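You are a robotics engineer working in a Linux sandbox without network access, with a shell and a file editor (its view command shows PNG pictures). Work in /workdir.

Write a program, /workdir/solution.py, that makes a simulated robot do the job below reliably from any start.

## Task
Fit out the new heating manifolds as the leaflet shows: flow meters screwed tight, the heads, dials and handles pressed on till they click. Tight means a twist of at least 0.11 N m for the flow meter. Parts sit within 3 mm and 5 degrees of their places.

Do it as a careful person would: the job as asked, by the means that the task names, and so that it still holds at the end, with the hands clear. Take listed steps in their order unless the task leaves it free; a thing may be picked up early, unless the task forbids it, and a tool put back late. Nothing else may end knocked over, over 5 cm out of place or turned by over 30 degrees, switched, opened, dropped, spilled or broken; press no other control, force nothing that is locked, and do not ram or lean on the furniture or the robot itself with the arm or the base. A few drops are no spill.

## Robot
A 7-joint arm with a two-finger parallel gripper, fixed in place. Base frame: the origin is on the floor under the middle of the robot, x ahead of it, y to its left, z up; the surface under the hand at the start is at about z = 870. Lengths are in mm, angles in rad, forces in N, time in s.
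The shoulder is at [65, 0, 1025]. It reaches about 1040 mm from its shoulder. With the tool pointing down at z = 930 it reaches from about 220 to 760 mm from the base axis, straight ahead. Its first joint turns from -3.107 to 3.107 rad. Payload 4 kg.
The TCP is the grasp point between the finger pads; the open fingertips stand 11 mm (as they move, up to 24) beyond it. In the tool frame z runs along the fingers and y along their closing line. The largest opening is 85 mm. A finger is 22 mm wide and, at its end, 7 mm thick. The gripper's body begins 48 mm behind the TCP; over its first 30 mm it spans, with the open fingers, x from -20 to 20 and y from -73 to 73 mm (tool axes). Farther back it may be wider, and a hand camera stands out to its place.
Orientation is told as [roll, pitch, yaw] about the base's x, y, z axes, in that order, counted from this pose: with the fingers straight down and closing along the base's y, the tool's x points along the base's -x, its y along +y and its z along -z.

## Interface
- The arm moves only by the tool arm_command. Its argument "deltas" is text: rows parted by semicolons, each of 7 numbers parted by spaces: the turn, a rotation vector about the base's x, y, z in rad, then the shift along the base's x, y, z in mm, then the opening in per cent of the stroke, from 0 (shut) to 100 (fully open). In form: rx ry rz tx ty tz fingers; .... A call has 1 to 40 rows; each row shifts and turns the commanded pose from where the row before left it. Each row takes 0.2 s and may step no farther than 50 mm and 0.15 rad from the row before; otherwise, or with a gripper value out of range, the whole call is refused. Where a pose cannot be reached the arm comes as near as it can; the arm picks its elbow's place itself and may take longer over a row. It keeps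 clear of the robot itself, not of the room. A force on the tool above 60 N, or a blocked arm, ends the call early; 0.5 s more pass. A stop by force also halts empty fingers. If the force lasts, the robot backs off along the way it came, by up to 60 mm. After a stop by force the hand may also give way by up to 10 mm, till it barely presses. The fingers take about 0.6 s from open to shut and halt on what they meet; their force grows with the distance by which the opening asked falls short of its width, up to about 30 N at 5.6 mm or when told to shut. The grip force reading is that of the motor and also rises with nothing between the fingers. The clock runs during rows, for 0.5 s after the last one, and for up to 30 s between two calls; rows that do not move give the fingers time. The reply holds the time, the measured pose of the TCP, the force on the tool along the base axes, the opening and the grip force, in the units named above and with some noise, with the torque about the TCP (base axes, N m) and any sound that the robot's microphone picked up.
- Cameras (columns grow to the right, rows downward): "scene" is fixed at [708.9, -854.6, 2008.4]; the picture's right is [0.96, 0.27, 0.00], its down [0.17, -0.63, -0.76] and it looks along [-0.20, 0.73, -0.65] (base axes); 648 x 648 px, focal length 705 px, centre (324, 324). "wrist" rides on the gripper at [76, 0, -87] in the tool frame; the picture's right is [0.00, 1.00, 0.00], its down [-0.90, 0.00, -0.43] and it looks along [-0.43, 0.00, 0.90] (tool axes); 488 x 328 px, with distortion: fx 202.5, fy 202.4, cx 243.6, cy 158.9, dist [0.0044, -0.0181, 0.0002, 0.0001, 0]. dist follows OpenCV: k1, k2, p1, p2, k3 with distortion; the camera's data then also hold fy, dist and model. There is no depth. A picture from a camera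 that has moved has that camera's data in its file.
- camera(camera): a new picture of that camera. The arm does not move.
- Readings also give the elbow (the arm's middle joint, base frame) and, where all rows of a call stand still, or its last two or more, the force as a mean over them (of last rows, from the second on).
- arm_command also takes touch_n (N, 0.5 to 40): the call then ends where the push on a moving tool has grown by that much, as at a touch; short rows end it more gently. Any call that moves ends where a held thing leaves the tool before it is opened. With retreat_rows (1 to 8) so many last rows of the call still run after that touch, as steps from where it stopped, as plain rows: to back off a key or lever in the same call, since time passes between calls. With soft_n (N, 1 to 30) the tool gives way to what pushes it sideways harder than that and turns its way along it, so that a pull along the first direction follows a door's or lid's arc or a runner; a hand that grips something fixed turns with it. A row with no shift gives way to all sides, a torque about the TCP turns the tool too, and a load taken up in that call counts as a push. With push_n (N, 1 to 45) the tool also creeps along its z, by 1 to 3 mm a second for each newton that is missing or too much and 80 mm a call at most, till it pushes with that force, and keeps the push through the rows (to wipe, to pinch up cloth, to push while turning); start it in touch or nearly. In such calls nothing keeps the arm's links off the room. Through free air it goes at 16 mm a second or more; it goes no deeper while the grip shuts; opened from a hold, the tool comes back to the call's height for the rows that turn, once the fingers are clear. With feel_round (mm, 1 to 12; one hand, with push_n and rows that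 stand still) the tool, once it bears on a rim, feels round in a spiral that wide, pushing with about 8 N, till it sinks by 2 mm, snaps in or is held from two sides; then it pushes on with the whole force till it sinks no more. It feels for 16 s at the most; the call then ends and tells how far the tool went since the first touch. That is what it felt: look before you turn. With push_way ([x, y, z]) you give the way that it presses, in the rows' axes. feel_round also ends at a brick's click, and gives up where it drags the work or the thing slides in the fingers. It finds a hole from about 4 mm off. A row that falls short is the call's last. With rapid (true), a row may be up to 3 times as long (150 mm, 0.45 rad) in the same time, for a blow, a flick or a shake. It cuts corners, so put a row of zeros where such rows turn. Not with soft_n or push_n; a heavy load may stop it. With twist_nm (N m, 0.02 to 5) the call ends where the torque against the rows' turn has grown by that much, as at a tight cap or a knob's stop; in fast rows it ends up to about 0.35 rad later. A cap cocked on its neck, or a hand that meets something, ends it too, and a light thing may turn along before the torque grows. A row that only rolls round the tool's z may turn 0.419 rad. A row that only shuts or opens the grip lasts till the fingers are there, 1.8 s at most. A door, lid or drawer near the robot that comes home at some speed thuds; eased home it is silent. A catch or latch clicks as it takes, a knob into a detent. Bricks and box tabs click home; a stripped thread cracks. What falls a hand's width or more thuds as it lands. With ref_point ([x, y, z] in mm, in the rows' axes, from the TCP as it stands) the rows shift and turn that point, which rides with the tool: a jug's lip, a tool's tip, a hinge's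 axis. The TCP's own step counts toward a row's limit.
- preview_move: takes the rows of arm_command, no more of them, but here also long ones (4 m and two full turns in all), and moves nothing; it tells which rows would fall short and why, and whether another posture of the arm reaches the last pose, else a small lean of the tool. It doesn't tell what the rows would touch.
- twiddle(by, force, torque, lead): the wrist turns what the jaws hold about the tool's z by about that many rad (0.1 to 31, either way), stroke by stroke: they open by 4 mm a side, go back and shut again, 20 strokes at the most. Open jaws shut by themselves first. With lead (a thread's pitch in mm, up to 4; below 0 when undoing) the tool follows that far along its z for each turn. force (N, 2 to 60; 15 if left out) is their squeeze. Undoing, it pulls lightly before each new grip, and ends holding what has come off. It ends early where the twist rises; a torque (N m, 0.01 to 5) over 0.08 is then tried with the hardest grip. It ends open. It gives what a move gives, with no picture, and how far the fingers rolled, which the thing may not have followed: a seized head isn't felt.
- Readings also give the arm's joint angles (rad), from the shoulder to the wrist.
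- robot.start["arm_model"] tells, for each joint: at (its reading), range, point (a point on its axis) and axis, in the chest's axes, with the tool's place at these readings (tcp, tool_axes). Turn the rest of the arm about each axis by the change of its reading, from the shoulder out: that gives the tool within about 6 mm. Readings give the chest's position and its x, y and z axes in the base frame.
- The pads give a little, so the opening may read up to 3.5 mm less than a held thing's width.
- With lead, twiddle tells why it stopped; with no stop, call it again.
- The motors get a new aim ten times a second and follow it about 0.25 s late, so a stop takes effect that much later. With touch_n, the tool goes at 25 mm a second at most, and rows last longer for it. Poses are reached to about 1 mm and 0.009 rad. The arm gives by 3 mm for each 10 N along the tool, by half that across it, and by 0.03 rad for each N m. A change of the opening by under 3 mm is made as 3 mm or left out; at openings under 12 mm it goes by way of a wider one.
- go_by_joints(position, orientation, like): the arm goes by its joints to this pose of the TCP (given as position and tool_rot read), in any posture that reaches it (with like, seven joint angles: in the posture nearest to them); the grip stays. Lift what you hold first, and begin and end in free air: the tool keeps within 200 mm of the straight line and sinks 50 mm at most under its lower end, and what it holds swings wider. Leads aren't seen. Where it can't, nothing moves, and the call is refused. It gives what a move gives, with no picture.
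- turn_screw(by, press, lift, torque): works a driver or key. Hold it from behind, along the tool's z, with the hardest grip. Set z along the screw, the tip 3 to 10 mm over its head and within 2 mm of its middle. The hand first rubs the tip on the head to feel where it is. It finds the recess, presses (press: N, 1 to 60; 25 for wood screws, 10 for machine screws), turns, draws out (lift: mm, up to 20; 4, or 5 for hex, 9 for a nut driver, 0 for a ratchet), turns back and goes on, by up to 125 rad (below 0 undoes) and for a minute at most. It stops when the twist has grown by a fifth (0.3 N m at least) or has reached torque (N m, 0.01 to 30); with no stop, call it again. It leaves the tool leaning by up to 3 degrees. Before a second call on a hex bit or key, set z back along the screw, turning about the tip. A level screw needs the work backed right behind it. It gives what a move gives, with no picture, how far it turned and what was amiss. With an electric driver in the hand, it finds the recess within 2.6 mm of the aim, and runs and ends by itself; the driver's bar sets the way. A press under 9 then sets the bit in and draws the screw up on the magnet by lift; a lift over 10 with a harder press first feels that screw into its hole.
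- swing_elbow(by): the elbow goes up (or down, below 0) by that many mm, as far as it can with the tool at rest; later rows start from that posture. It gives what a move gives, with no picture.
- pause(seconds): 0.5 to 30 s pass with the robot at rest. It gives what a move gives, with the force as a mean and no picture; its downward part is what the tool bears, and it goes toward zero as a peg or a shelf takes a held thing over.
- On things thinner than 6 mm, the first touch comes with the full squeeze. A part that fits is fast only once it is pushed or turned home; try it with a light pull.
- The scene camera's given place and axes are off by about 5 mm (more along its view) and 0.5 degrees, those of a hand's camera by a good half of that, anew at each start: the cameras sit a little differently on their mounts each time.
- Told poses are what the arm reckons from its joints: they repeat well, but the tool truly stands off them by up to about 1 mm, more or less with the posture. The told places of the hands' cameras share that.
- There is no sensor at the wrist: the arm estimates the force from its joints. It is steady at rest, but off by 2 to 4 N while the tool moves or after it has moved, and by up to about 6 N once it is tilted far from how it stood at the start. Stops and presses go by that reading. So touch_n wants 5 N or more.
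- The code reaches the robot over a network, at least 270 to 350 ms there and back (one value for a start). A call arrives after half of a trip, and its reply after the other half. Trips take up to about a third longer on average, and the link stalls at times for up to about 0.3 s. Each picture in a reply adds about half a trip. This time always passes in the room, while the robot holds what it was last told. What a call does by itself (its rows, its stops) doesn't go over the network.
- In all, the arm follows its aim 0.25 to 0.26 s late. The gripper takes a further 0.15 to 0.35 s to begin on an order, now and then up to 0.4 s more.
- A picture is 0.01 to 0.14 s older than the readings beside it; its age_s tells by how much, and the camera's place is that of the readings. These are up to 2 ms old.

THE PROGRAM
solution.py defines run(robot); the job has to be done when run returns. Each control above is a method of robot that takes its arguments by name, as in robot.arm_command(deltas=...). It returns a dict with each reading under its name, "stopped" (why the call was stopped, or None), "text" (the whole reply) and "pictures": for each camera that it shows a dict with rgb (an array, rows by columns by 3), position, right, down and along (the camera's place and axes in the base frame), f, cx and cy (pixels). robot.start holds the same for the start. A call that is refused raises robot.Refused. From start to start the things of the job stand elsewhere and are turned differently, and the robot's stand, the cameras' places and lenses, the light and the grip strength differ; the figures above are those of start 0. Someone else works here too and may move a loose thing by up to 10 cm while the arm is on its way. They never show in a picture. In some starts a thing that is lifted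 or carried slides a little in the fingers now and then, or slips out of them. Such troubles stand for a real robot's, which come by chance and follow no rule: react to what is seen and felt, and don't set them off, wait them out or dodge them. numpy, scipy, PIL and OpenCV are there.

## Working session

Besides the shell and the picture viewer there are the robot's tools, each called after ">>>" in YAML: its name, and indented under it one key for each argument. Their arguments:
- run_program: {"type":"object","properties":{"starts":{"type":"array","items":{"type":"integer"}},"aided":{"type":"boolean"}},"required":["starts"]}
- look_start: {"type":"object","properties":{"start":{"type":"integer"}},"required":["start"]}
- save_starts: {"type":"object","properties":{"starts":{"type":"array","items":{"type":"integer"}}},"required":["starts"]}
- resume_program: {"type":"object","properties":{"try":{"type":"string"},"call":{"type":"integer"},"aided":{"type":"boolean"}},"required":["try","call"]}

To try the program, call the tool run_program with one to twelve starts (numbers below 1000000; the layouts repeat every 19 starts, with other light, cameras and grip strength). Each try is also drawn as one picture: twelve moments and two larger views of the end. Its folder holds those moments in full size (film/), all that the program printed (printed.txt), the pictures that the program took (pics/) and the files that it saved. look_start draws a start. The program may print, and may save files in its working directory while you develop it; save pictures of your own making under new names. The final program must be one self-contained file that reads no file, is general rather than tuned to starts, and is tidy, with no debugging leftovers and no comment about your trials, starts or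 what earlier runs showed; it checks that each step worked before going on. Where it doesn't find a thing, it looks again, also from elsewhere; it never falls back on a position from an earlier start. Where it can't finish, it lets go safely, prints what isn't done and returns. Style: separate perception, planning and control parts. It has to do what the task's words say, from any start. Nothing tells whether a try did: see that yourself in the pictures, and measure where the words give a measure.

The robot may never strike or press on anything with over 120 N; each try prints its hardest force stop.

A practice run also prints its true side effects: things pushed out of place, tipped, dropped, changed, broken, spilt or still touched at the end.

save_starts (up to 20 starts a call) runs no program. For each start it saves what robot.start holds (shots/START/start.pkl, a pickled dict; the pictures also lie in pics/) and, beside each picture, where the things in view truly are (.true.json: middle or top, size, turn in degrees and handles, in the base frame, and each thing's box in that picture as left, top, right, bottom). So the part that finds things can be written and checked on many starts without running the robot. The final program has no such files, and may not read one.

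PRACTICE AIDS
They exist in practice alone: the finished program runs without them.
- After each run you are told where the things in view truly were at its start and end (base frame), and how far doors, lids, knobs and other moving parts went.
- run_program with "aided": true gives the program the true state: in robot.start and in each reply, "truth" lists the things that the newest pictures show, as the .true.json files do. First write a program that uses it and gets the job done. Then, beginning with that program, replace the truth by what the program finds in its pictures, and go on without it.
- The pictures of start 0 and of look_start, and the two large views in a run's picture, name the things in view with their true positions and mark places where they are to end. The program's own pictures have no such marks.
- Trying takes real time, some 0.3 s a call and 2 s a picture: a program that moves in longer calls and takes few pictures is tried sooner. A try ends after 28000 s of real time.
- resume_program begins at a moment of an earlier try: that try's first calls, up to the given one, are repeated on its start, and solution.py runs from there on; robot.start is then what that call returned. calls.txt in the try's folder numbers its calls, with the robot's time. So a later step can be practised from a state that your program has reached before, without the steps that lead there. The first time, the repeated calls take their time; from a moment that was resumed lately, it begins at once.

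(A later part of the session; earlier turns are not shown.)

```bash
cd /workdir/dev; cat src/e_parts.py
```

```text
# =============================================================================
# Perception: the parts
# =============================================================================

LOOKALIKES = {'red': ('red', 'any'), 'white': ('white', 'steel', 'room', 'any'),
              'blue': ('blue', 'any'), 'brass': ('brass', 'room', 'any')}


class Evidence:
    """What a picture says for or against each paint, apart from what known things explain."""

    def __init__(self, view, known):
        self.view, self.paints = view, view.paints.copy()
        tints, white, brass = view.tints(), PAINTS.index('white'), PAINTS.index('brass')
        depth, number = view.render(known)
        colours = [solid.colour for solid in known] + ['room']
        plate = ~self.mask(number, [colour != 'dark' for colour in colours])
        self.paints[plate, brass] = LOOKS['dim brass'](*tints[:, plate])
        self.votes = np.float16(np.maximum(2 * np.moveaxis(self.paints, -1, 0), LOOKS['gloom'](*tints)) - 1)
        self.votes[white] = np.maximum(self.votes[white], LOOKS['shade'](*tints) - 1)
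        self.depth = np.where(view.open_sight > 0, np.float32(np.inf), np.float32(0))
        self.discount(depth, number, colours)

    @staticmethod
    def mask(number, chosen):
        """The pixels on, or next to, the chosen ones of some rendered solids."""
        return cv2.dilate(np.uint8(chosen)[number], np.ones((3, 3), np.uint8)) > 0

    def discount(self, depth, number, colours):
        self.depth = np.minimum(self.depth, depth)
        for votes, paint in zip(self.votes, PAINTS):
            alike = self.mask(number, [colour in LOOKALIKES[paint] for colour in colours])
            votes[alike] = np.minimum(votes[alike], 0)

    def explain(self, solids):
        self.discount(*self.view.render(solids), [solid.colour for solid in solids] + [''])

    def cells(self, pixels):
        columns, rows = np.moveaxis(np.rint(pixels).astype(int), -1, 0)
        return np.clip(rows, 0, self.depth.shape[0] - 1), np.clip(columns, 0, self.depth.shape[1] - 1)

    def depth_at(self, pixels):
        return self.depth[self.cells(pixels)]

    def sample(self, points, paints):
        """The votes at these points, and whether the points are in sight."""
        rows, columns = self.cells(self.view.project(points))
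        in_sight = self.depth[rows, columns] > norm(points - self.view.eye) - 2
        return self.votes[paints, rows, columns].astype(float), in_sight

    def worth(self, point):
        """How much this picture counts for what lies round a point."""
        pixel = self.view.project(point)
        inside = np.all((pixel > -10) & (pixel < np.add(self.view.lens.size[::-1], 10)))
        return inside * min(self.view.scale(point), 1.2) ** 2 * unit(self.view.eye - point)[2]


def weigh(kind, poses, evidence):
    """For each pose: the area that the pictures bear out, the area in sight and the whole area.

    `evidence` holds pairs of a weight and a picture's evidence. What a part hides of
    itself is allowed for only where a single pose is weighed.
    """
    points, normals, paints = kind.patches
    places, least_votes = apply(poses, points), np.where(paints == PAINTS.index('white'), kind.wan, -1)
    sums = 0
    for weight, picture in evidence:
        toward = unit(apply(inverse(poses), picture.view.eye) - kind.pivot)
        areas = weight * np.maximum(toward @ normals.T, 0)
        if len(poses) == 1:
            areas *= ~hidden(kind.solids, apply(inverse(poses[0]), picture.view.eye), points)
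        votes, in_sight = picture.sample(places, paints)
        seen = areas * in_sight
        sums = sums + np.stack([seen * np.maximum(votes, least_votes), seen, areas]).sum(-1)
    return sums


def best_pictures(evidence, point, count=4):
    """The pictures that show a place best, with weights that add up to one."""
    around = point + np.vstack([heading(circle(6)) * 14, Z * 8])
    worths = np.array([picture.worth(point) * picture.sample(around, 0)[1].mean()
                       for picture in evidence])
    order = [i for i in np.argsort(-worths)[:count] if worths[i] > max(0.05, 0.15 * worths.max())]
    return [(worths[i] / worths[order].sum(), evidence[i]) for i in order]


def buried(kind, poses, solids):
    """For each pose, the share of the part that would be inside these solids."""
    return np.mean(clearance(solids, apply(poses, kind.skin[::5]), 1.0) < -2.5, -1)


def guess_poses(kinds, seed, pictures, site, breadth):
    """The likeliest parts, in rough poses, near a seed. With more breadth, less likely ones too."""
    random = np.random.default_rng(0)
    fixtures = [solid for solid in site.fixtures() if solid.distance(seed) < 50]

    def rank(kind, tilt, states):
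        poses = site.rest(kind, seed + states * (1, 1, 0), states[:, 2], np.radians(tilt))
        gain, seen, _ = weigh(kind, poses, pictures)
        gain -= 0.05 * seen * (tilt != kind.tilts[0]) + 800 * buried(kind, poses, fixtures)
        order = np.argsort(-gain)
        return gain[order[0]], kind, poses[order[0]], tilt, states[order]

    guesses = []
    for kind in kinds:
        size = max(solid.half[0] for solid in kind.solids)
        for tilt in kind.tilts:
            plain = kind.round and tilt % 180 == 0
            rings = ((0.3, 6), (0.6, 12), (0.9, 12)) if plain else ((0.55, 6),)
            offsets = np.vstack([np.zeros(3)] + [heading(circle(n)) * r * size for r, n in rings])
            for yaws in np.split(circle(1 if plain else 12), 1 if tilt % 180 == 0 else 3):
                guesses.append(rank(kind, tilt, np.vstack([offsets + Z * yaw for yaw in yaws])))
    for spread in (1.0, 0.8, 0.6, 0.4, 0.25):
        best = max(guess[0] for guess in guesses)
        guesses = [guess for guess in guesses if guess[0] >= best - breadth * spread * (0.6 * abs(best) + 100)]
        for i, (_, kind, _, tilt, states) in enumerate(guesses):
            elite = states[:int(6 * spread) + 1]
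            noise = random.normal(size=(36, 3)) * spread * (4.5, 4.5, 0.2)
            guesses[i] = rank(kind, tilt, np.vstack([elite, elite[np.arange(36) % len(elite)] + noise]))
    guesses = [guess[:3] for guess in guesses]
    guesses += [(weigh(kind, T[None], pictures)[0, 0], kind, T) for kind in kinds
                for T in site.stands(kind) if norm((T[:3, 3] - seed)[:2]) < 30]
    guesses.sort(key=lambda guess: -guess[0])
    parts = [Part(kind, T) for gain, kind, T in guesses if gain > max(0.55 / breadth * guesses[0][0], 10)]
    return [part for i, part in enumerate(parts) if not any(map(part.near, parts[:i]))][:4 * breadth]


def paint_shares(evidence, grid):
    """For each paint, how much of it shows at the points of a grid that nothing known explains."""
    total, count = 0, 0.05
    for picture in evidence:
        votes, in_sight = picture.sample(grid, slice(None))
        weight = in_sight * picture.view.scale(grid) ** 2 * unit(picture.view.eye - grid)[..., 2] ** 4
        total, count = total + weight * np.maximum(votes, 0), count + weight
    return total / count


def guess_attitudes(kind, places, odds, pictures, site):
    """The likeliest poses of a part that is propped up in any attitude at one of these places."""
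    solids = [solid for solid in site.fixtures() + site.part_solids() if solid.distance(places).min() < 50]

    def poses_at(states):
        return pose(states[:, :3], rotation_by(states[:, 3:])) @ pose(-kind.pivot)

    def cost(states):
        poses = poses_at(states)
        gains, _, wholes = weigh(kind, poses, pictures)
        gaps = clearance(solids, apply(poses, kind.skin[::len(kind.skin) // 80]), 15.0)
        faults = np.maximum(-1 - gaps, 0).mean(1) / 2 + np.maximum(gaps.min(1) - 2, 0) / 30
        return faults * wholes.mean() - gains

    random = np.random.default_rng(0)
    draws = np.hstack([random.choice(places, 1500, p=odds / odds.sum()),
                       Rotation.random(1500, random).as_rotvec()])
    spread = np.array([3, 3, 4, 0.25, 0.25, 0.25])
    states = least(cost, draws[np.argsort(cost(draws))[:16]], spread, 3)
    states = least(cost, states[:8], spread * 0.6, 4)
    parts = [Part(kind, T) for T in poses_at(states[cost(states) < 0])]
    parts = [part for i, part in enumerate(parts) if not any(map(part.near, parts[:i]))][:4]
    views = [picture for _, picture in pictures]
    return [Part(kind, *fit_outline(kind, part.pose, views, (4, 4, 3, 0.2, 0.2, 0.2))) for part in parts]


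def guess_propped(kinds, evidence, site):
    """Guesses at parts that have fallen on to the manifolds."""
    grid = apply(site.manifold, np.mgrid[-80:81:5, -305:111:5, 20:106:5].T)
    shares = ndimage.gaussian_filter(paint_shares(evidence, grid), (0, 1.2, 1.2, 1.2))
    for kind in kinds:
        share = shares[[PAINTS.index(sign) for sign in kind.signs]].max(0)
        for _ in range(3):
            seed = grid[np.unravel_index(share.argmax(), share.shape)]
            near, pictures = norm((grid - seed)[..., :2]) < 45, best_pictures(evidence, seed)
            if share.max() > 0.3 and pictures:
                yield from guess_attitudes(kind, grid[near], share[near] ** 4, pictures, site)
            share[near] = 0


def seeds(evidence, site):
    """Places on the bench with paint that nothing known explains, as (paints, point)."""
    cell = 4.0
    grid = bench_grid(site.bench, cell)
    grid[..., 2] = site.floor(grid) + 20
    shares = ndimage.gaussian_filter(paint_shares(evidence, grid), (0, 6 / cell, 6 / cell))
    nearby = ndimage.maximum_filter(shares, (1, 9, 9)) > 0.12
    shares[PAINTS.index('brass')] *= 0.45
    share = shares.max(0)
    peaks = np.argwhere((share == ndimage.maximum_filter(share, 5)) & (share > 0.1))
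    for row, column in sorted(peaks, key=lambda cell: -share[tuple(cell)]):
        yield set(itertools.compress(PAINTS, nearby[:, row, column])), grid[row, column]


def trace_edges(kind, T, picture, reach):
    """Searches a picture for the edges of a part within `reach` pixels of where they should be.

    Returns points in the part's frame, the normals in the picture, where along them
    the edges are, how clear each is (0 to 1), and which way along them is outward.
    """
    view, solids = picture.view, moved(kind.solids, T)
    spacing = max(1.5, 2.0 / view.scale(T[:3, 3]))
    points, tangents, insets = map(np.vstack, zip(*[solid.edges(view.eye, spacing) for solid in solids]))
    pixels = view.project(points)
    normals = unit(view.project(points + 0.1 * tangents) - pixels)[:, ::-1] * (1, -1)
    distances = norm(points - view.eye)
    keep = cast(solids, view.eye, unit(points - view.eye))[0] > distances - 0.3
    for side in (-2, 2):
        keep &= picture.depth_at(pixels + side * normals) > distances - 4
    paints = np.array([PAINTS.index(s.colour) if s.colour in PAINTS else -1 for s in solids] + [-1])
    before, after = (paints[cast(solids, view.eye, view.rays(pixels + side * normals))[1]]
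                     for side in (-0.5, 0.5))
    keep &= before != after
    points, normals, before, after = (a[keep] for a in (points + insets, normals, before, after))
    pixels = view.project(points)

    steps = np.arange(-reach - 2, reach + 2.1, 0.5)
    lines = pixels[:, None] + steps[:, None] * normals[:, None]
    rgb, shares = view.read(view.smooth, lines), view.read(picture.paints, lines)
    shares = np.concatenate([shares, np.zeros_like(shares[..., :1])], -1)
    each = np.arange(len(points))
    fall = shares[each, :, before] - shares[each, :, after]
    fall = (fall[:, :-6] + fall[:, 1:-5] - fall[:, 5:-1] - fall[:, 6:]) / 2
    change = norm(rgb[:, 4:-2] - rgb[:, 2:-4]) / (norm(rgb[:, 3:-3]) + 30)
    steps = steps[3:-3]
    response = change * np.clip(fall + 0.1, 0, 0.7) * np.exp(-0.7 * (steps / reach) ** 2)
    best = response[:, 1:-1].argmax(1) + 1
    found = steps[best] + 0.5 * peak(*(change[each, best + i] for i in (-1, 0, 1)))
    return (apply(inverse(T), points), normals, np.sum(pixels * normals, 1) + found,
            ramp(response[each, best], 0.005, 0.04), 1.0 * (after < 0) - (before < 0))


def fit_outline(kind, T, pictures, leeway, axes=np.eye(3), reaches=(4, 3, 2, 1.5)):
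    """Fits a part's pose to its edges. Returns the pose and the share of edges that agree.

    `leeway` is how far the pose may be off, along and about the given axes. A seventh
    unknown is by how many pixels blur and glare make the part look swollen.
    """
    stiffness = block_diag(axes, axes, 1).T / np.r_[leeway, 0.25][:, None]
    prior = stiffness.T @ stiffness
    probes = np.vstack([np.zeros(6), np.diag([0.1] * 3 + [0.003] * 3)])
    step, agreed = np.zeros(7), 0.0
    for reach in reaches:
        poses = nudged(T, step[:6] + probes, kind.pivot)
        traces = []
        for picture in pictures:
            points, normals, places, *rest = trace_edges(kind, poses[0], picture, reach)
            traces.append((places - np.sum(picture.view.project(apply(poses, points)) * normals, -1), *rest))
        misses, clearness, outward = map(np.hstack, zip(*traces))
        if len(clearness) < 12:
            return T, 0.0
        slopes = np.vstack([(misses[0] - misses[1:]) / np.diag(probes[1:])[:, None], outward]).T
        miss, change = misses[0] - step[6] * outward, np.zeros(7)
        for _ in range(5):
            left = miss - slopes @ change
            weighted = slopes.T * 0.5 * clearness / (1 + (left / (0.35 * reach)) ** 2)
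            change = np.linalg.solve(weighted @ slopes + prior, weighted @ miss - prior @ step)
        step += change
        agreed = np.mean(clearness * (np.abs(left) < 1))
    return nudged(T, step[:6], kind.pivot), agreed


def fit_resting(kind, T, evidence, site):
    """Refines the pose of a part that rests on something. Also tells how many edges agree."""
    pictures = [picture for _, picture in best_pictures(evidence, apply(T, kind.pivot))]
    if not pictures:
        return T, 0.0
    rise, lean = (2.5, 0.07) if len(pictures) > 1 else (1.0, 0.03)
    T, agreed = fit_outline(kind, T, pictures, (8, 8, rise, lean, lean, 0.3))
    middle = apply(T, kind.pivot)
    tilt = min(np.radians(kind.tilts), key=lambda tilt: abs(tilt - angle_between(T[:3, 2], Z)))
    level = np.cross(Z, T[:3, 2])
    yaw = np.arctan2(level[1], level[0]) if kind.round and norm(level) > 0.3 else yaw_of(T)
    props = [solid for solid in site.fixtures() if solid.distance(middle) < 45]
    propped = clearance(props, apply(T, kind.hull) + 4 * Z, 10.0).min() < 3.5
    for plain in [*site.stands(kind), site.rest(kind, middle, yaw, tilt)]:
        if norm(apply(plain, kind.pivot) - middle) < 7 and angle_between(plain[:3, 2], T[:3, 2]) < 0.22:
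            plain, plainly = fit_outline(kind, plain, pictures, (8, 8, 0.15, 0.002, 0.002, 0.3),
                                         reaches=(3, 2, 1.5))
            if plainly > (0.9 if propped else 0.8) * agreed:
                return plain, plainly
    return T, agreed


def appraise(part, evidence):
    """The area that the pictures bear out, its share of what is in sight, and the share in sight."""
    pictures = best_pictures(evidence, part.middle)
    if not pictures:
        return 0.0, 0.0, 0.0
    gain, seen, whole = weigh(part.kind, part.pose[None], pictures)[:, 0]
    return gain, gain / (seen + 0.05 * whole), seen / whole


def convincing(merit, share):
    """Whether edges and paint together show that a part is there."""
    return merit > 0.36 and share > min(0.05, 0.55 - merit)


def empty_port(part, pictures):
    """Whether what seems an insert in a port shows that port's rim and bore, not an even brass top."""
    if part.kind is not INSERT or part.middle[2] < BENCH_LEVEL + 70:
        return False
    face = np.vstack([heading(circle(16)) * radius for radius in (4.5, 6.5, 8.5)]) + Z * 30.7
    for view in (picture.view for _, picture in pictures):
        pixels = view.project(apply(part.pose, face))
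        bright, dim = np.percentile(view.read(view.smooth, pixels)[:, 0] + 4, (85, 15))
        if bright < 1.75 * dim and view.read(view.paints, pixels)[:, PAINTS.index('brass')].mean() > 0.12:
            return False
    return True


def bore_up(part, pictures):
    """Whether what seems an upright head shows no button, being upside down."""
    if part.kind is not HEAD or part.tilt > 0.6:
        return False
    button = apply(part.pose, heading(circle(8)) * 4 + Z * HEAD.length)
    return max(picture.sample(button, PAINTS.index('blue'))[0].mean() for _, picture in pictures) < -0.1


def has_room(part, site, taken):
    """Whether a part can be where it seems to be, beside what is known and the solids just found."""
    others = site.part_solids() + taken
    if site.standing(part):
        return clearance(taken + [solid for other in site.loose for solid in other.solids], part.middle) > 1
    return (buried(part.kind, part.pose, site.fixtures()) < 0.08
            and buried(part.kind, part.pose, others) < 0.2 and clearance(others, part.middle) > 1)


def identify(paints, seed, evidence, site, hints, taken, breadth):
    """The part that best explains the paint at a seed, or None."""
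    pictures = best_pictures(evidence, seed)
    kinds = [kind for kind in site.wanted() if paints & set(kind.signs)]
    if not pictures or not kinds or clearance(taken, seed) < 6:
        return None
    guesses = guess_poses(kinds, seed, pictures, site, breadth)
    guesses += [hint for hint in hints if hint.kind in kinds and clearance(hint.solids, seed) < 15]
    options = {None: 0}
    for guess in guesses:
        part = Part(guess.kind, *fit_resting(guess.kind, guess.pose, evidence, site))
        gain, share, in_sight = appraise(part, evidence)
        if (convincing(part.merit, share) and in_sight > 0.3 and has_room(part, site, taken)
                and not empty_port(part, pictures) and not bore_up(part, pictures)):
            usual = np.abs(np.radians(part.kind.tilts) - part.tilt).min() < 0.1
            options[part] = max(gain + 20, 1) * part.merit ** 2 * (1 if usual else 0.65)
    return max(options, key=options.get)


def spot_parts(evidence, site, hints=()):
    """Parts that show in the pictures and are not known yet. Hints are parts seen there before.

    A poor fit waits till the good ones have explained what they can. It then has to hold its
    own against the parts that are still missing, in whatever attitude they may have fallen.
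    """
    found, waiting, unexplained = [], [], []
    perched = [Part(kind, perch) for kind in site.missing() for perch in site.perches(kind)]
    hints = [*hints, *[part for part in perched if appraise(part, evidence)[1] > -0.1]]

    def follow(leads, strict):
        for lead in leads:
            taken = [solid for part in found for solid in part.solids]
            part = identify(*lead, evidence, site, hints, taken, 1 if strict else 3)
            if part is None:
                unexplained.append(lead)
            elif strict and (part.doubtful or (part.merit < 0.85 and site.from_plate(part) < 5)):
                waiting.append(lead)
                hints.append(part)
            else:
                found.append(part)
                for picture in evidence:
                    picture.explain(part.solids)

    follow([*seeds(evidence, site), *[(set(hint.kind.signs), hint.middle) for hint in hints]], True)
    if site.missing(found):
        propped = [guess for guess in guess_propped(site.missing(found), evidence, site) if guess.merit > 0.45]
        propped.sort(key=lambda guess: -guess.merit)
        hints += propped
        waiting[:0] = [(set(guess.kind.signs), guess.middle) for guess in propped]
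        colours = {kind.signs[0] for kind in site.missing(found)}
        waiting += [(paints, seed) for paints, seed in unexplained if paints & colours]
    follow(waiting, False)
    return found


def review(views, site, subject=None):
    """Brings the loose parts of the site, and above all the subject, in line with new pictures."""
    loose = site.loose
    evidence = [Evidence(view, site.scenery(loose)) for view in views]
    doubted = []
    for part in loose:
        others = site.part_solids([part])
        clear = [picture for picture in evidence if picture.worth(part.middle) > 0.1
                 and hidden(others, picture.view.eye, apply(part.pose, part.kind.hull)).mean() < 0.3]
        if clear:
            _, share, in_sight = appraise(part, clear)
            close = part is subject or max(picture.worth(part.middle) for picture in clear) > 1
            if in_sight > 0.6 and (close or share < -0.2):
                doubted.append(part)
    site.parts = [part for part in site.parts if part not in doubted]
    for picture in evidence:
        picture.explain([solid for part in site.loose for solid in part.solids])
    found = spot_parts(evidence, site, doubted)
    site.astray = sorted(doubted, key=lambda old: old is not subject) + site.astray
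    for old in list(site.astray):
        alike = [part for part in found if part.kind is old.kind and norm(part.middle - old.middle) < 110]
        if alike:
            new = min(alike, key=lambda part: norm(part.middle - old.middle))
            found.remove(new)
            old.pose, old.merit = new.pose, new.merit
            site.astray.remove(old)
            site.parts.append(old)
    site.parts += found
    weed(site)


def weed(site):
    """Forgets doubtful parts of which there are too many, and parts that seem to be inside surer ones."""
    for part in sorted(site.loose, key=lambda part: part.merit):
        surer = [solid for other in site.loose if other.merit > part.merit for solid in other.solids]
        if (part.doubtful and part.kind not in site.missing()) or buried(part.kind, part.pose, surer) > 0.2:
            site.parts.remove(part)


def track(part, views, site):
    """A part's pose refined in new pictures: None if it is not there, unchanged if it is hidden."""
    kind, evidence = part.kind, [Evidence(view, site.scenery([part])) for view in views]
    if appraise(part, evidence[-1:])[2] < 0.3:
        return part.pose
    for chosen in (evidence[-1:], evidence):
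        seen = Part(kind, *fit_resting(kind, part.pose, chosen, site))
        shows = seen.merit > 0.5 or convincing(seen.merit + 0.06, appraise(seen, chosen)[1])
        if not shows or norm(seen.middle - part.middle) > 6:
            return None
    swing = np.cross(part.pose[:3, 2], seen.pose[:3, 2]) if kind.round else turn_between(part.pose, seen.pose)
    return nudged(part.pose, np.r_[seen.middle - part.middle, swing], kind.pivot)


def fit_in_hand(kind, T, view, site):
    """The pose of a held part. The given one stands unless the part has plainly slid or turned.

    One picture tells little of depth, so the part is taken to slide downward only.
    """
    picture, across = Evidence(view, site.scenery()), view.tool[:3, 1]
    down = unit(across * across[2] - Z)
    axes, pads = frame(down, np.cross(across, down)), apply(view.tool, Z * (fingertip(view.opening) - 8))
    steps = np.array([np.r_[down * slide, across * angle] for slide in np.arange(-2, 15, 2.0)
                      for angle in np.linspace(-0.75, 0.75, 21)])
    poses = nudged(T, steps, apply(inverse(T), pads))
    gains, _, wholes = weigh(kind, poses, [(1.0, picture)])
    guess = poses[np.argmax(gains / wholes.mean() - norm(steps * (1, 1, 1, 20, 20, 20)) / 150)]
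    fits = [fit_outline(kind, T, [picture], (1.2, 0.8, 1.2, 0.01, 0.03, 0.01), axes, (3, 2, 1.5))]
    fits += [fit_outline(kind, start, [picture], (0.7, 0.8, 4, 0.02, 0.1, 0.02), axes, (5, 3, 2, 1.5))
             for start in (T, guess)]
    gains, areas, _ = np.hstack([weigh(kind, fit[None], [(1.0, picture)]) for fit, _ in fits])
    merits, shares = np.array([merit for _, merit in fits]), gains / (areas[0] + 1)
    best = 1 + np.argmax((merits + shares)[1:])
    seen = fits[best][0]
    pixels = norm(view.project(apply(seen, kind.hull)) - view.project(apply(T, kind.hull))).mean()
    plain = merits[best] > max(merits[0] + 0.15, 0.45) and shares[best] > shares[0] + 0.05 and pixels > 3
    return seen if plain else T


def seated(seat, views, site):
    """Whether a part is home on its seat, as far as the pictures tell."""
    kind, others = seat.kind, [other.part for other in (seat, seat.base) if other]
    evidence = [Evidence(view, site.scenery(others)) for view in views]
    best = best_pictures(evidence, apply(seat.pose, kind.pivot) + Z * 12)
    if not best or appraise(seat.part, evidence)[2] < 0.5:
        return True
    if empty_port(seat.part, best):
        return False
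    pictures = [picture for _, picture in best]
    fits = [fit_outline(kind, T, pictures, (0.4, 0.4, 3, 0.01, 0.01, 0.03), reaches=(3, 2, 1.5))
            for T in (seat.pose, seat.perch)]
    T, merit = max(fits, key=lambda fit: fit[1])
    return merit > 0.4 and (T - seat.pose)[2, 3] < 4
```

```bash
cd /workdir/dev; cat src/h_grasp.py
```

```text
# =============================================================================
# Planning: grips, and where to take a part with each
# =============================================================================

@dataclass(frozen=True, eq=False)
class Grip:
    """The tool's pose in a part's frame. A rough grip will only do to move the part elsewhere."""
    tool: np.ndarray
    width: float
    cost: float = 0.0
    fitting: bool = False
    rough: bool = False

    @property
    def slant(self):
        """The angle between the fingers and the way in which the part goes on."""
        return angle_between(self.tool[:3, 2], -Z)

    def cargo(self, kind):
        """Points on the hand and on what it holds, in the tool frame."""
        return np.vstack([hand_points(self.width, True)[0], apply(inverse(self.tool), kind.hull)])


def pads_at(spot, approach, across, width, depth, aside=0.0):
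    """The tool's pose with a spot between the pads, `depth` behind the fingertips."""
    axes = frame(approach, np.cross(across, approach))
    return pose(spot, axes) @ pose((-aside, 0, depth - fingertip(width)))


def waist_grips(kind, waist, across):
    first = waist is kind.waists[0]
    line = np.outer(np.arange(waist.low + 0.5, waist.high), Z)
    face = (line + np.outer((-0.4, 0, 0.4), np.cross(across, Z) * waist.flat)[:, None]).reshape(-1, 3)
    if first:
        yield Grip(pads_at(Z * kind.tips, -Z, across, waist.width, 0), waist.width, 0, True)
    middles = line.mean(0) + np.outer((0,) if len(line) < 25 else (-9, 0, 9), Z)
    depths = (2.5, 4, 5.5, 8) if waist.flat else (3, 6.5, 10.5, 16)
    for middle, slant, depth, aside in itertools.product(
            middles, np.radians(np.arange(0, 181, 15)), depths, (-7, -4, 0, 4, 7)):
        approach = rotation_by(np.abs(across) * slant) @ -Z
        tool = pads_at(middle, approach, across, waist.width, depth, aside)
        x, _, z = apply(inverse(tool), face).T
        z = fingertip(waist.width) - z
        inset = np.minimum.reduce([PAD_WIDTH / 2 - np.abs(x), z, PAD_LENGTH - z])
        held = np.sum(ramp(inset, 0, 2) if waist.flat else ramp(inset, 1, 5)) / 3
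        if held > 4:
            lever = norm(face[inset > 0].mean(0) - kind.pivot)
            fitting = first and slant <= kind.slant and kind is not METER
            yield Grip(tool, waist.width, waist.cost + 12 / held + lever / 40, fitting)


def end_grips(kind, across):
    swings = (0,) if kind.round else np.radians(np.arange(-60, 61, 15))
    for swing, depth, aside in itertools.product(swings, (0.5, 3, 5.5, 10), (-6, 0, 6)):
        tool = pads_at(Z * kind.length / 2, rotation_by(Z * swing) @ -Y, across, kind.length, depth, aside)
        yield Grip(tool, round(kind.length), 1.0 + 10 / (depth + 3) + abs(aside) / 8)


@lru_cache(maxsize=None)
def grips_for(kind):
    """Ways to hold a part, apart from turning it about its own axis."""
    def fits(grip):
        points, berths = hand_points(grip.width + 2)
        return np.all(clearance(kind.solids, apply(grip.tool, points), 8.0) > berths)

    grips = []
    for side in (1, -1):
        grips += end_grips(kind, side * Z)
        for waist in kind.waists:
            grips += waist_grips(kind, waist, side * np.array(waist.across, float))
    return [grip for grip in grips if fits(grip)]


def squeeze(kind, tips):
    """How the pads would close on a part, for poses of the fingertips in the part's frame.

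    Returns the tool's poses, centred on what lies between the pads, the widths, and the risks
    that the part wedges out at an edge of the pads or twists between them.
    """
    x, y, z = np.moveaxis(np.float32(apply(inverse(tips), kind.fine_skin)), -1, 0)
    inset = np.minimum(np.minimum(-z, PAD_LENGTH + z), PAD_WIDTH / 2 - np.abs(x))

    def extent(across, margin=0):
        return np.array([np.where(inset > margin, side * across, -50).max(-1) for side in (1, -1)])

    ends = extent(y)
    widths = np.clip(ends.sum(0), 4, STROKE - 6)
    wedge, shallow = (np.maximum(widths - extent(y, margin).sum(0), 0) / (2 * margin) for margin in (3, 7))
    twist = 4 * (1 - np.min([extent(y + lever / 4).sum(0) for lever in (x, -x, z, -z)], 0) / widths)
    risks = 12 * wedge ** 1.5 + 2 * np.minimum(shallow, 1) + 14 * np.maximum(twist + 0.15, 0) ** 2
    centring = np.outer((ends[0] - ends[1]) / 2, Y) - np.outer(fingertip(widths), Z)
    return tips @ pose(centring), widths, np.minimum(risks, 60)


@dataclass(eq=False)
class Landing:
    """Where a held part is to go. `manner` is 'fit', 'hole' or 'flat'."""
    pose: np.ndarray
    manner: str
    cost: float
    path: np.ndarray = None
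    posture: np.ndarray = None


@dataclass(eq=False)
class Pick:
    """How a part is taken. The path runs from free air, by way of a pose close by, to the grip."""
    grip: Grip
    opening: float
    path: np.ndarray
    way_out: np.ndarray
    posture: np.ndarray
    landing: Landing
    cost: float


@dataclass(eq=False)
class Shove:
    """How a part is pushed along with the shut fingertips. The path ends behind it."""
    path: np.ndarray
    posture: np.ndarray
    shift: np.ndarray
    cost: float


def gap_cost(gap):
    """The risk of passing this close to something."""
    return np.where(gap > 0.3, 6 * np.exp(-gap / 2.2), np.inf)


class Planner:
    """Chooses how to take a part, and where to put it so that it comes nearer to being fitted."""

    TRANSFER = 3.0      # the cost of one more pick
    LYING = 9.5         # the cost of the picks that follow once a part is left on its side
    TOPPLED = 11.5      # the same for a part that is let go anyhow
    HOPELESS = 36.0
    STANDOFF = 45.0
    LIMB = 62.0         # how near to anything the middle line of the arm may come
    RUN_UP = 4.0        # how far behind a part the fingertips come down to push it
    RELEASE = 9         # how much wider than a part the fingers open to let it go

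    def __init__(self, kinematics, site, router):
        self.kinematics, self.site, self.router = kinematics, site, router

    @staticmethod
    def gaps(solids, tools, opening, coarse=False):
        points, berths = hand_points(opening, coarse)
        return (clearance(solids, apply(tools, points), 16.0) - berths).min(-1)

    def hazards(self, part):
        """What the hand must keep clear of. Floors are left a little low: fingertips may skim them."""
        return [solid.moved(pose(-3.5 * Z)) if solid.half[0] > 60 and solid.half[2] < 40 else solid
                for solid in self.site.obstacles([part])]

    def wrist_clear(self, tools):
        wrists = apply(tools, -Z * self.kinematics.hand)
        return clearance(self.site.furniture(), wrists, 80.0) > self.LIMB

    def tip_heights(self, tools, widths):
        """How far the lowest corner of the fingertips stands over the floor under it."""
        corners = np.array([(x, y, 0) for x in (-11, 11) for y in (-1, 1)], float)
        widths = np.broadcast_to(widths, len(tools))[:, None, None]
        corners = corners * (X + Y * (widths / 2 + 5)) + Z * fingertip(widths)
        corners = corners @ np.swapaxes(tools[:, :3, :3], 1, 2) + tools[:, None, :3, 3]
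        return (corners[..., 2] - self.site.floor(corners)).min(-1)

    def exposure(self, points):
        """The risk of handling a part this near to the bench's edge."""
        return np.maximum(180 - apply(inverse(self.site.bench), points)[..., 0], 0) / 50

    def free_spots(self, part):
        """A few bare places, far from the bench's edge and all else and easy to reach, with their costs."""
        spots = self.site.bare
        room = clearance(self.site.obstacles([part])[1:], spots + Z * 15, 110.0)
        radius = norm((spots - self.kinematics.shoulder)[:, :2])
        cost = (110 - room) / 40 + np.abs(radius - 520) / 150 + norm(spots - part.middle) / 600
        cost += self.exposure(spots)
        chosen = []
        for i in np.argsort(cost):
            if room[i] > 48 and all(norm(spots[i] - spots[j]) > 70 for j in chosen):
                chosen.append(i)
        return spots[chosen[:6]], cost[chosen[:6]]

    def rests(self, part, seat):
        """Where the part could be left, as (poses, manners, costs). To lie as before gains it nothing."""
        kind, spins = part.kind, turn(Z, circle(24))
        options = [] if seat is None else [((seat.pose @ spins)[::1 if kind.round else 12], 'fit', 0.0)]
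        others = self.site.part_solids([part])
        for stand, play in self.site.holes(kind):
            crowding = 60 - clearance(others, apply(stand, kind.pivot))
            if crowding < 29:
                cost = crowding / 15 + 0.5 * (play < 2) + 0.4 * self.exposure(stand[:3, 3])
                options.append((stand @ spins, 'hole', self.TRANSFER + cost))
        for spot, cost in zip(*self.free_spots(part)):
            shaky = 0 if not kind.shoulder else 45 / kind.shank
            options.append((self.site.rest(kind, spot, circle(24), 0), 'flat',
                            self.TRANSFER + 0.4 * cost + shaky))
            lying = self.site.rest(kind, spot, circle(12), np.radians(kind.lying))
            options.append((np.concatenate([lying, lying @ turn(Z, np.pi)]), 'flat',
                            self.LYING + 0.4 * cost))
        poses = np.concatenate([poses for poses, _, _ in options])
        manners = np.concatenate([[manner] * len(poses) for poses, manner, _ in options])
        costs = np.concatenate([[cost] * len(poses) for poses, _, cost in options])
        onward = self.next_strain(kind, poses)
        for old in part.history + [part.pose]:
            onward += 3 * ((norm(apply(poses - old, kind.pivot)) < 40) & (poses[:, :3, 2] @ old[:3, 2] > 0.9))
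        return poses, manners, costs + np.where(manners == 'fit', 0, onward)

    def dumps(self, part, grip):
        """Like `rests`, for a part held in any attitude: it is let go low over a bare spot."""
        spots, costs = self.free_spots(part)
        tools = pose(rotation=frame(-Z, heading(circle(12))))[:, None] @ turn(Y, np.linspace(-0.8, 0.8, 5))
        tools = tools.reshape(-1, 4, 4)
        tools[:, 2, 3] = 2 - apply(tools, grip.cargo(part.kind))[..., 2].min(1)
        poses = tools @ inverse(grip.tool)
        costs = self.TOPPLED + 0.4 * costs[:, None] + apply(poses, part.kind.pivot)[:, 2] / 25
        costs += 0.7 * len(part.history) + 4 * (180 in part.kind.tilts) * (poses[:, 2, 2] < -0.6)
        return shifted(poses, spots[:, None]).reshape(-1, 4, 4), np.full(costs.size, 'flat'), costs.ravel()

    def next_strain(self, kind, poses):
        """How awkward it will be to take the part on from each of these rests."""
        slants = np.where(poses[:, 2, 2] > 0.9, 0, np.pi / 4)
        tools = [poses @ turn(Z, spin) @ turn(X, slants) @ pads_at(kind.pivot, -Z, side, 30, 8)
                 for spin in (0, np.pi) for side in (X, -X)]
        tools = np.array(tools)
        ease = self.kinematics.ease(tools)
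        ease[tools[..., 2, 2] > -0.4] = np.inf
        ease += gap_cost(self.gaps(self.site.furniture()[1:], tools, 50, True))
        return np.minimum(ease.min(0), 20)

    def landing(self, part, grip, rests, limit=np.inf):
        """The best place to take a part to in this grip, or None."""
        poses, manners, costs = rests
        tools = poses @ grip.tool
        lean = angle_between(tools[:, :3, 2], -Z)
        costs = costs + 2.5 * np.maximum(lean - 0.7, 0) + 0.3 * lean + 0.4 * (tools[:, 2, 0] < -0.3)
        usable = (costs < limit) & (lean < 1.45) & (np.abs(tools[:, 2, 1]) < 0.2) & self.wrist_clear(tools)
        usable &= ((manners != 'fit') | grip.fitting) & (self.tip_heights(tools, grip.width) > 1.2)
        if not usable.any():
            return None
        poses, manners, tools, costs = poses[usable], manners[usable], tools[usable], costs[usable]
        costs = costs + self.kinematics.ease(tools)
        solids, best = self.hazards(part), None
        order = np.argsort(costs)[:np.sum(costs < limit)]
        for batch in np.array_split(order, len(order) // 16 + 1):
            batch = batch[costs[batch] < limit]
            batch = batch[self.gaps(solids, tools[batch], grip.width + self.RELEASE, True) > 0]
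            gaps = self.gaps(solids, tools[batch], grip.width + self.RELEASE)
            for cost, i in sorted(zip(costs[batch] + gap_cost(gaps), batch)):
                if cost < limit:
                    near = shifted(tools[i], Z * (self.STANDOFF - 10))
                    path = np.array([self.router.aloft(near, grip.cargo(part.kind)), near, tools[i]])
                    joints = self.run_in(path, solids, grip.width + self.RELEASE)
                    if joints is not None:
                        best, limit = Landing(poses[i], manners[i], cost, path, joints), cost
        return best

    def run_in(self, path, solids, opening):
        """The posture in which to begin a path, or None if the path can't be run."""
        steps = np.concatenate([np.linspace(path[0], path[1], 4), np.linspace(path[1], path[2], 3)[1:]])
        joints = self.kinematics.follow(steps)
        if joints is None or self.gaps(solids, steps[:-1], opening, True).min() < 0.3:
            return None
        if clearance(solids + [MAST], self.kinematics.limbs(joints), 80.0).min() < self.LIMB:
            return None
        if clearance(self.kinematics.body, apply(steps, hand_points(85, True)[0])).min() < 15:
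            return None
        return joints[0]

    def way_in(self, part, tool, opening, solids):
        """The direction from which the open hand comes best, and the gap on that way."""
        ways = np.array([-tool[:3, 2], Z])
        tools = shifted(tool, ways[:, None] * np.array([7, 15, 25, 36, self.STANDOFF])[:, None])
        gaps = self.gaps(solids, tools, opening).min(1)
        gaps[self.gaps(part.solids, tools, opening).min(1) < 1] = 0
        choice = np.argmax(np.minimum(gaps, 6) + (0.5, 0))
        return ways[choice], gaps[choice]

    def way_out(self, part, tool, width, solids):
        """The direction in which the held part comes free best, and how deep it rubs on that way."""
        if self.site.standing(part):
            return Z, 0.0
        ways = np.vstack([Z, unit(Z + heading(circle(8)) * 0.5), unit(Z + heading(circle(8)) * 1.3)])
        moves = ways[:, None] * np.array([4, 9, 15, 23, 33, self.STANDOFF])[:, None]
        rubs = np.maximum(self.rubs(part, moves, solids).max(1),
                          1 - self.gaps(solids, shifted(tool, moves), width, True).min(1))
        choice = np.argmin(rubs + 2.5 * (1 - ways[:, 2]))
        return ways[choice], rubs[choice]

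    @staticmethod
    def rubs(part, moves, solids):
        """How deep a part would rub on these solids after each of these moves."""
        skin = apply(part.pose, part.kind.skin)
        touching = np.minimum(clearance(solids, skin, 5.0), 1.5)
        return np.maximum(touching - clearance(solids, skin + moves[..., None, :], 5.0), 0).max(-1)

    @staticmethod
    def neat_grips(part):
        """Grips, poses of the tool, and for each pose the number of its grip."""
        grips = grips_for(part.kind)
        spins = part.pose @ turn(Z, circle(36 if part.kind.round else 2))
        tools = (spins[:, None] @ np.array([grip.tool for grip in grips])).reshape(-1, 4, 4)
        level = np.flatnonzero(np.abs(tools[:, 2, 1]) < 0.5)
        return grips, tools[level], level % len(grips)

    def rough_grips(self, part):
        """Like `neat_grips`, for grips of any shape that are fitted to the room round a part."""
        solids = [solid for solid in self.hazards(part) if solid.distance(part.middle) < 250]
        above = pose(apply(part.pose, Z * part.kind.length / 2), frame(-Z, self.site.manifold[:3, 0]))
        spread = np.array([0.25, 0.25, 0.3, 6, 6])

        def grips_at(states):
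            lean, spin, reach = states[:, :3] * (1, 1, 0), states[:, 2], states[:, 3:] @ np.array([X, Z])
            return squeeze(part.kind, inverse(part.pose) @ above @ pose(rotation=rotation_by(lean))
                           @ turn(Z, spin) @ pose(reach))

        def cost(states, coarse=True):
            held, widths, risks = grips_at(states)
            tools = part.pose @ held
            gaps = np.min([self.gaps(solids, tools, widths, coarse) + 0.3,
                           self.gaps(solids, tools, widths + 6, coarse),
                           self.gaps(solids, tools @ pose(-14 * Z), widths + 6, True),
                           2 * self.gaps(part.solids, tools, widths + 6, coarse) - 1], 0)
            return (risks + 6 * np.exp(-np.maximum(gaps, 0) / 2.2) + 4 * np.maximum(0.7 - gaps, 0)
                    + 5 * np.maximum(2 - self.tip_heights(tools, widths), 0)
                    + np.minimum(self.strain(part, tools), 30))

        draws = np.random.default_rng(part.setbacks).normal(size=(10, 70, 5)) * 1.4 * spread
        draws[..., 2] = circle(700).reshape(10, 70)
        states = np.array([group[np.argmin(cost(group))] for group in draws])
        states = least(cost, least(cost, states, spread, 3)[:5], 0.5 * spread, 3)
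        held, widths, risks = grips_at(least(partial(cost, coarse=False), states[:4], 0.3 * spread, 6))
        grips = [Grip(*grip, rough=True) for grip in zip(held, widths, risks)]
        return grips, part.pose @ held, np.arange(len(grips))

    def strain(self, part, tools):
        """What speaks against taking a part with the tool in each of these poses, whatever the grip."""
        lean = angle_between(tools[:, :3, 2], -Z)
        costs = self.kinematics.ease(tools) + 2.5 * np.maximum(lean - 0.7, 0) + 0.3 * lean
        costs += 2 * np.abs(tools[:, 2, 1]) + 0.4 * (tools[:, 2, 0] < -0.3)
        for tool in part.tried:
            costs += 2 * (norm(turn_between(tool, tools)) < 0.3) * (norm((tools - tool)[:, :3, 3]) < 15)
        return costs

    def pick(self, part, seat):
        """The best way to take a part on toward its seat (or, with none, out of the way), or None."""
        rests = self.rests(part, seat)
        best = self.best_pick(part, *self.neat_grips(part), lambda grip: rests, self.HOPELESS)
        limit = best.cost if best else self.HOPELESS
        if limit > self.TOPPLED + 5:
            return self.best_pick(part, *self.rough_grips(part), partial(self.dumps, part), limit) or best
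        return best

    def blind_pick(self, part):
        """A pick of whatever may lie about on the point where this part is taken to stand, or None."""
        grip = Grip(pads_at(3 * Z, -Z, X, 0, 0), 66, rough=True)
        tools = part.pose @ turn(Z, circle(12)) @ grip.tool
        return self.best_pick(part, [grip], tools, np.zeros(12, int), partial(self.dumps, part), self.HOPELESS)

    def best_pick(self, part, grips, tools, numbers, rests_for, limit):
        """The best pick among these that costs less than the limit, or None."""
        solids = self.hazards(part)
        usable = (angle_between(tools[:, :3, 2], -Z) < 1.2) & self.wrist_clear(tools)
        widths = np.array([grip.width for grip in grips])[numbers]
        usable[usable] = self.tip_heights(tools[usable], widths[usable]) > 1.2
        tools, numbers, widths = tools[usable], numbers[usable], widths[usable]
        costs = np.array([grip.cost for grip in grips])[numbers] + self.strain(part, tools)
        bounds = costs + np.array([self.least_onward(grip) for grip in grips])[numbers]

        best, landings = None, {}
        order = np.argsort(bounds)[:np.sum(bounds < limit)]
        for batch in np.array_split(order, len(order) // 60 + 1):
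            options = self.clear_grips(batch[bounds[batch] < limit], tools, widths, solids)
            for risk, i, opening in sorted(options, key=lambda option: option[0] + bounds[option[1]]):
                if bounds[i] + risk >= limit - 0.1:
                    break
                grip = grips[numbers[i]]
                if grip not in landings:
                    landings[grip] = self.landing(part, grip, rests_for(grip), limit - grip.cost)
                if landings[grip] is None or costs[i] + risk + landings[grip].cost >= limit - 0.1:
                    continue
                way_in, gap = self.way_in(part, tools[i], opening, solids)
                way_out, rub = self.way_out(part, tools[i], grip.width, solids)
                cost = costs[i] + risk + landings[grip].cost + 0.5 * gap_cost(gap) + 0.4 * rub + 0.15 * rub ** 2
                if cost < limit:
                    near = shifted(tools[i], way_in * self.STANDOFF)
                    path = np.array([self.router.aloft(near, hand_points(opening, True)[0]), near, tools[i]])
                    joints = self.run_in(path, solids, opening)
                    if joints is not None:
                        best = Pick(grip, opening, path, way_out, joints, landings[grip], cost)
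                        limit = cost
        return best

    def least_onward(self, grip):
        """A lower bound on the cost of what follows a pick in this grip."""
        if grip.fitting:
            return 0.3 * grip.slant
        standing = self.TRANSFER + 2.5 * max(grip.slant - 0.7, 0) + 0.3 * grip.slant
        return standing if grip.slant < 1.45 else self.LYING

    def clear_grips(self, batch, tools, widths, solids):
        """Those of a batch of tool poses that touch nothing, as (risk, index, opening)."""
        options = []
        batch = batch[self.gaps(solids, tools[batch], widths[batch], True) > 0]
        shut = self.gaps(solids, tools[batch], widths[batch])
        batch, shut = batch[shut > 0.3], shut[shut > 0.3]
        for play, risk in ((16, 0.0), (9, 0.5), (5, 1.8)):
            openings = np.minimum(np.ceil(widths[batch]) + play, STROKE)
            risks = risk + gap_cost(np.minimum(shut, self.gaps(solids, tools[batch], openings)))
            options += [option for option in zip(risks, batch, openings) if np.isfinite(option[0])]
            batch, shut = batch[risks > risk + 0.6], shut[risks > risk + 0.6]
        return options

    def shove(self, part, limit):
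        """The best way to push a part to where a pick costs less than the limit, or None."""
        site, solids, start = self.site, self.hazards(part), part.pose
        moves = heading(yaw_of(site.manifold) + circle(24))[:, None] * np.arange(20, 81, 10)[:, None]
        ends = part.middle + moves
        rubs = np.maximum.accumulate(self.rubs(part, moves, solids), 1)
        now, then = (apply(inverse(site.bench), points)[..., 0] for points in (part.middle, ends))
        safe = (then > min(now - 3, 100)) & (site.floor(ends) == site.floor(part.middle))
        safe &= rubs < (5 if np.isinf(limit) else 1.5)
        costs = rubs + norm(moves) / 25 - clearance(solids[1:], ends + Z * 15, 70.0) / 8
        shoves, tried = [], []
        for shift in moves[safe][np.argsort(costs[safe])]:
            if len(shoves) < 5 and len(tried) < 20 and all(norm(shift - other) > 19 for other in tried):
                tried.append(shift)
                shoves += filter(None, [self.fingertips_behind(part, shift, solids)])
        best = None
        for shove in shoves:
            part.pose = shifted(start, shove.shift)
            pick = self.pick(part, None)
            part.pose = start
            cost = (pick.cost if pick else 40) + norm(shove.shift) / 25 + shove.cost / 3
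            if cost < limit:
                best, limit = shove, cost
        return best

    def fingertips_behind(self, part, shift, solids):
        """How the shut fingertips can be set behind a part and moved by this shift, or None."""
        way, floor = unit(shift), self.site.floor(part.middle)
        leans = np.vstack([-Z] + [unit(heading(yaw_of(self.site.bench) + circle(4)) * slope - Z)
                                  for slope in (0.3, 0.7)])
        tools = (pose(part.middle, frame(leans, way))[:, None] @ turn(Z, circle(4))).reshape(-1, 4, 4)
        tools = tools @ pose(-Z * fingertip(0))
        points, berths = hand_points(0)
        tips = points[(berths == 0) & (points[:, 2] > 0)][::3]
        tools = shifted(tools, Z * (floor - apply(tools, tips)[..., 2].min(1))[:, None])
        heights = np.arange(2.5, apply(part.pose, part.kind.hull)[:, 2].max() - floor - 4, 4)
        tools = shifted(tools[np.isfinite(self.kinematics.ease(tools)), None], np.outer(heights, Z))
        tools = shifted(tools.reshape(-1, 1, 4, 4), np.outer(np.arange(0, -66, -3), way))
        gaps = clearance(part.solids, apply(tools, tips), 5.0).min(-1)
        first = np.argmax(gaps > self.RUN_UP - 1, 1)
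        tools, bites = tools[np.arange(len(first)), first], -gaps.min(1)
        tools, bites = tools[bites > 2], bites[bites > 2]
        sweeps = shifted(tools[:, None], np.linspace(0 * way, shift + self.RUN_UP * way, 5))
        costs = self.kinematics.ease(tools) + 3 * angle_between(tools[:, :3, 2], -Z) + 8 / bites
        costs += (apply(tools, tips)[..., 2].min(1) - floor) / 8
        costs += gap_cost(self.gaps(solids, sweeps, 0, True).min(1))
        for i in np.argsort(costs)[:min(np.isfinite(costs).sum(), 8)]:
            near = shifted(tools[i], -tools[i, :3, 2] * self.STANDOFF)
            path = np.array([self.router.aloft(near, hand_points(0, True)[0]), near, tools[i]])
            if self.gaps(solids, sweeps[i], 0).min() > 1.5:
                joints = self.run_in(path, solids + part.solids, 0)
                if joints is not None:
                    return Shove(path, joints, shift, costs[i])
        return None

    def adjusted(self, part, pick, change):
        """A pick moved along with a change in the part's pose, or None if there is no room for that."""
        tool = change @ pick.path[2]
        lift = Z * max(1.2 - self.tip_heights(tool[None], pick.grip.width)[0], 0)
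        if self.gaps(self.hazards(part), shifted(tool, lift), pick.opening) < -0.7:
            return None
        path = shifted(tool, (pick.path - pick.path[2])[:, :3, 3] + lift)
        return replace(pick, path=path)

    def has_caught(self, part, grip, tool, opening):
        """Whether fingers that have halted at this opening hold the part, and nothing else."""
        if abs(opening - grip.width) < 4:
            return True
        return (grip.rough and 3.5 < opening < grip.width
                and self.gaps(self.hazards(part), tool, max(opening - 4, 0)) > -0.5)

    def still_lands(self, part, grip, before, landing):
        """Whether a landing planned for one grip will do for another."""
        tool = landing.pose @ grip.tool
        return grip is before or (
            norm(turn_between(before.tool, grip.tool)) < 0.2
            and self.gaps(self.hazards(part), tool, grip.width + self.RELEASE) > 0
            and self.tip_heights(tool[None], grip.width)[0] > 0.5
            and np.isfinite(self.kinematics.ease(tool)))

    def way_off(self, part, tool, opening):
        """The shift that draws the open fingers clear of a part."""
        way = self.way_in(part, tool, opening, self.hazards(part))[0]
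        return way * self.STANDOFF
```

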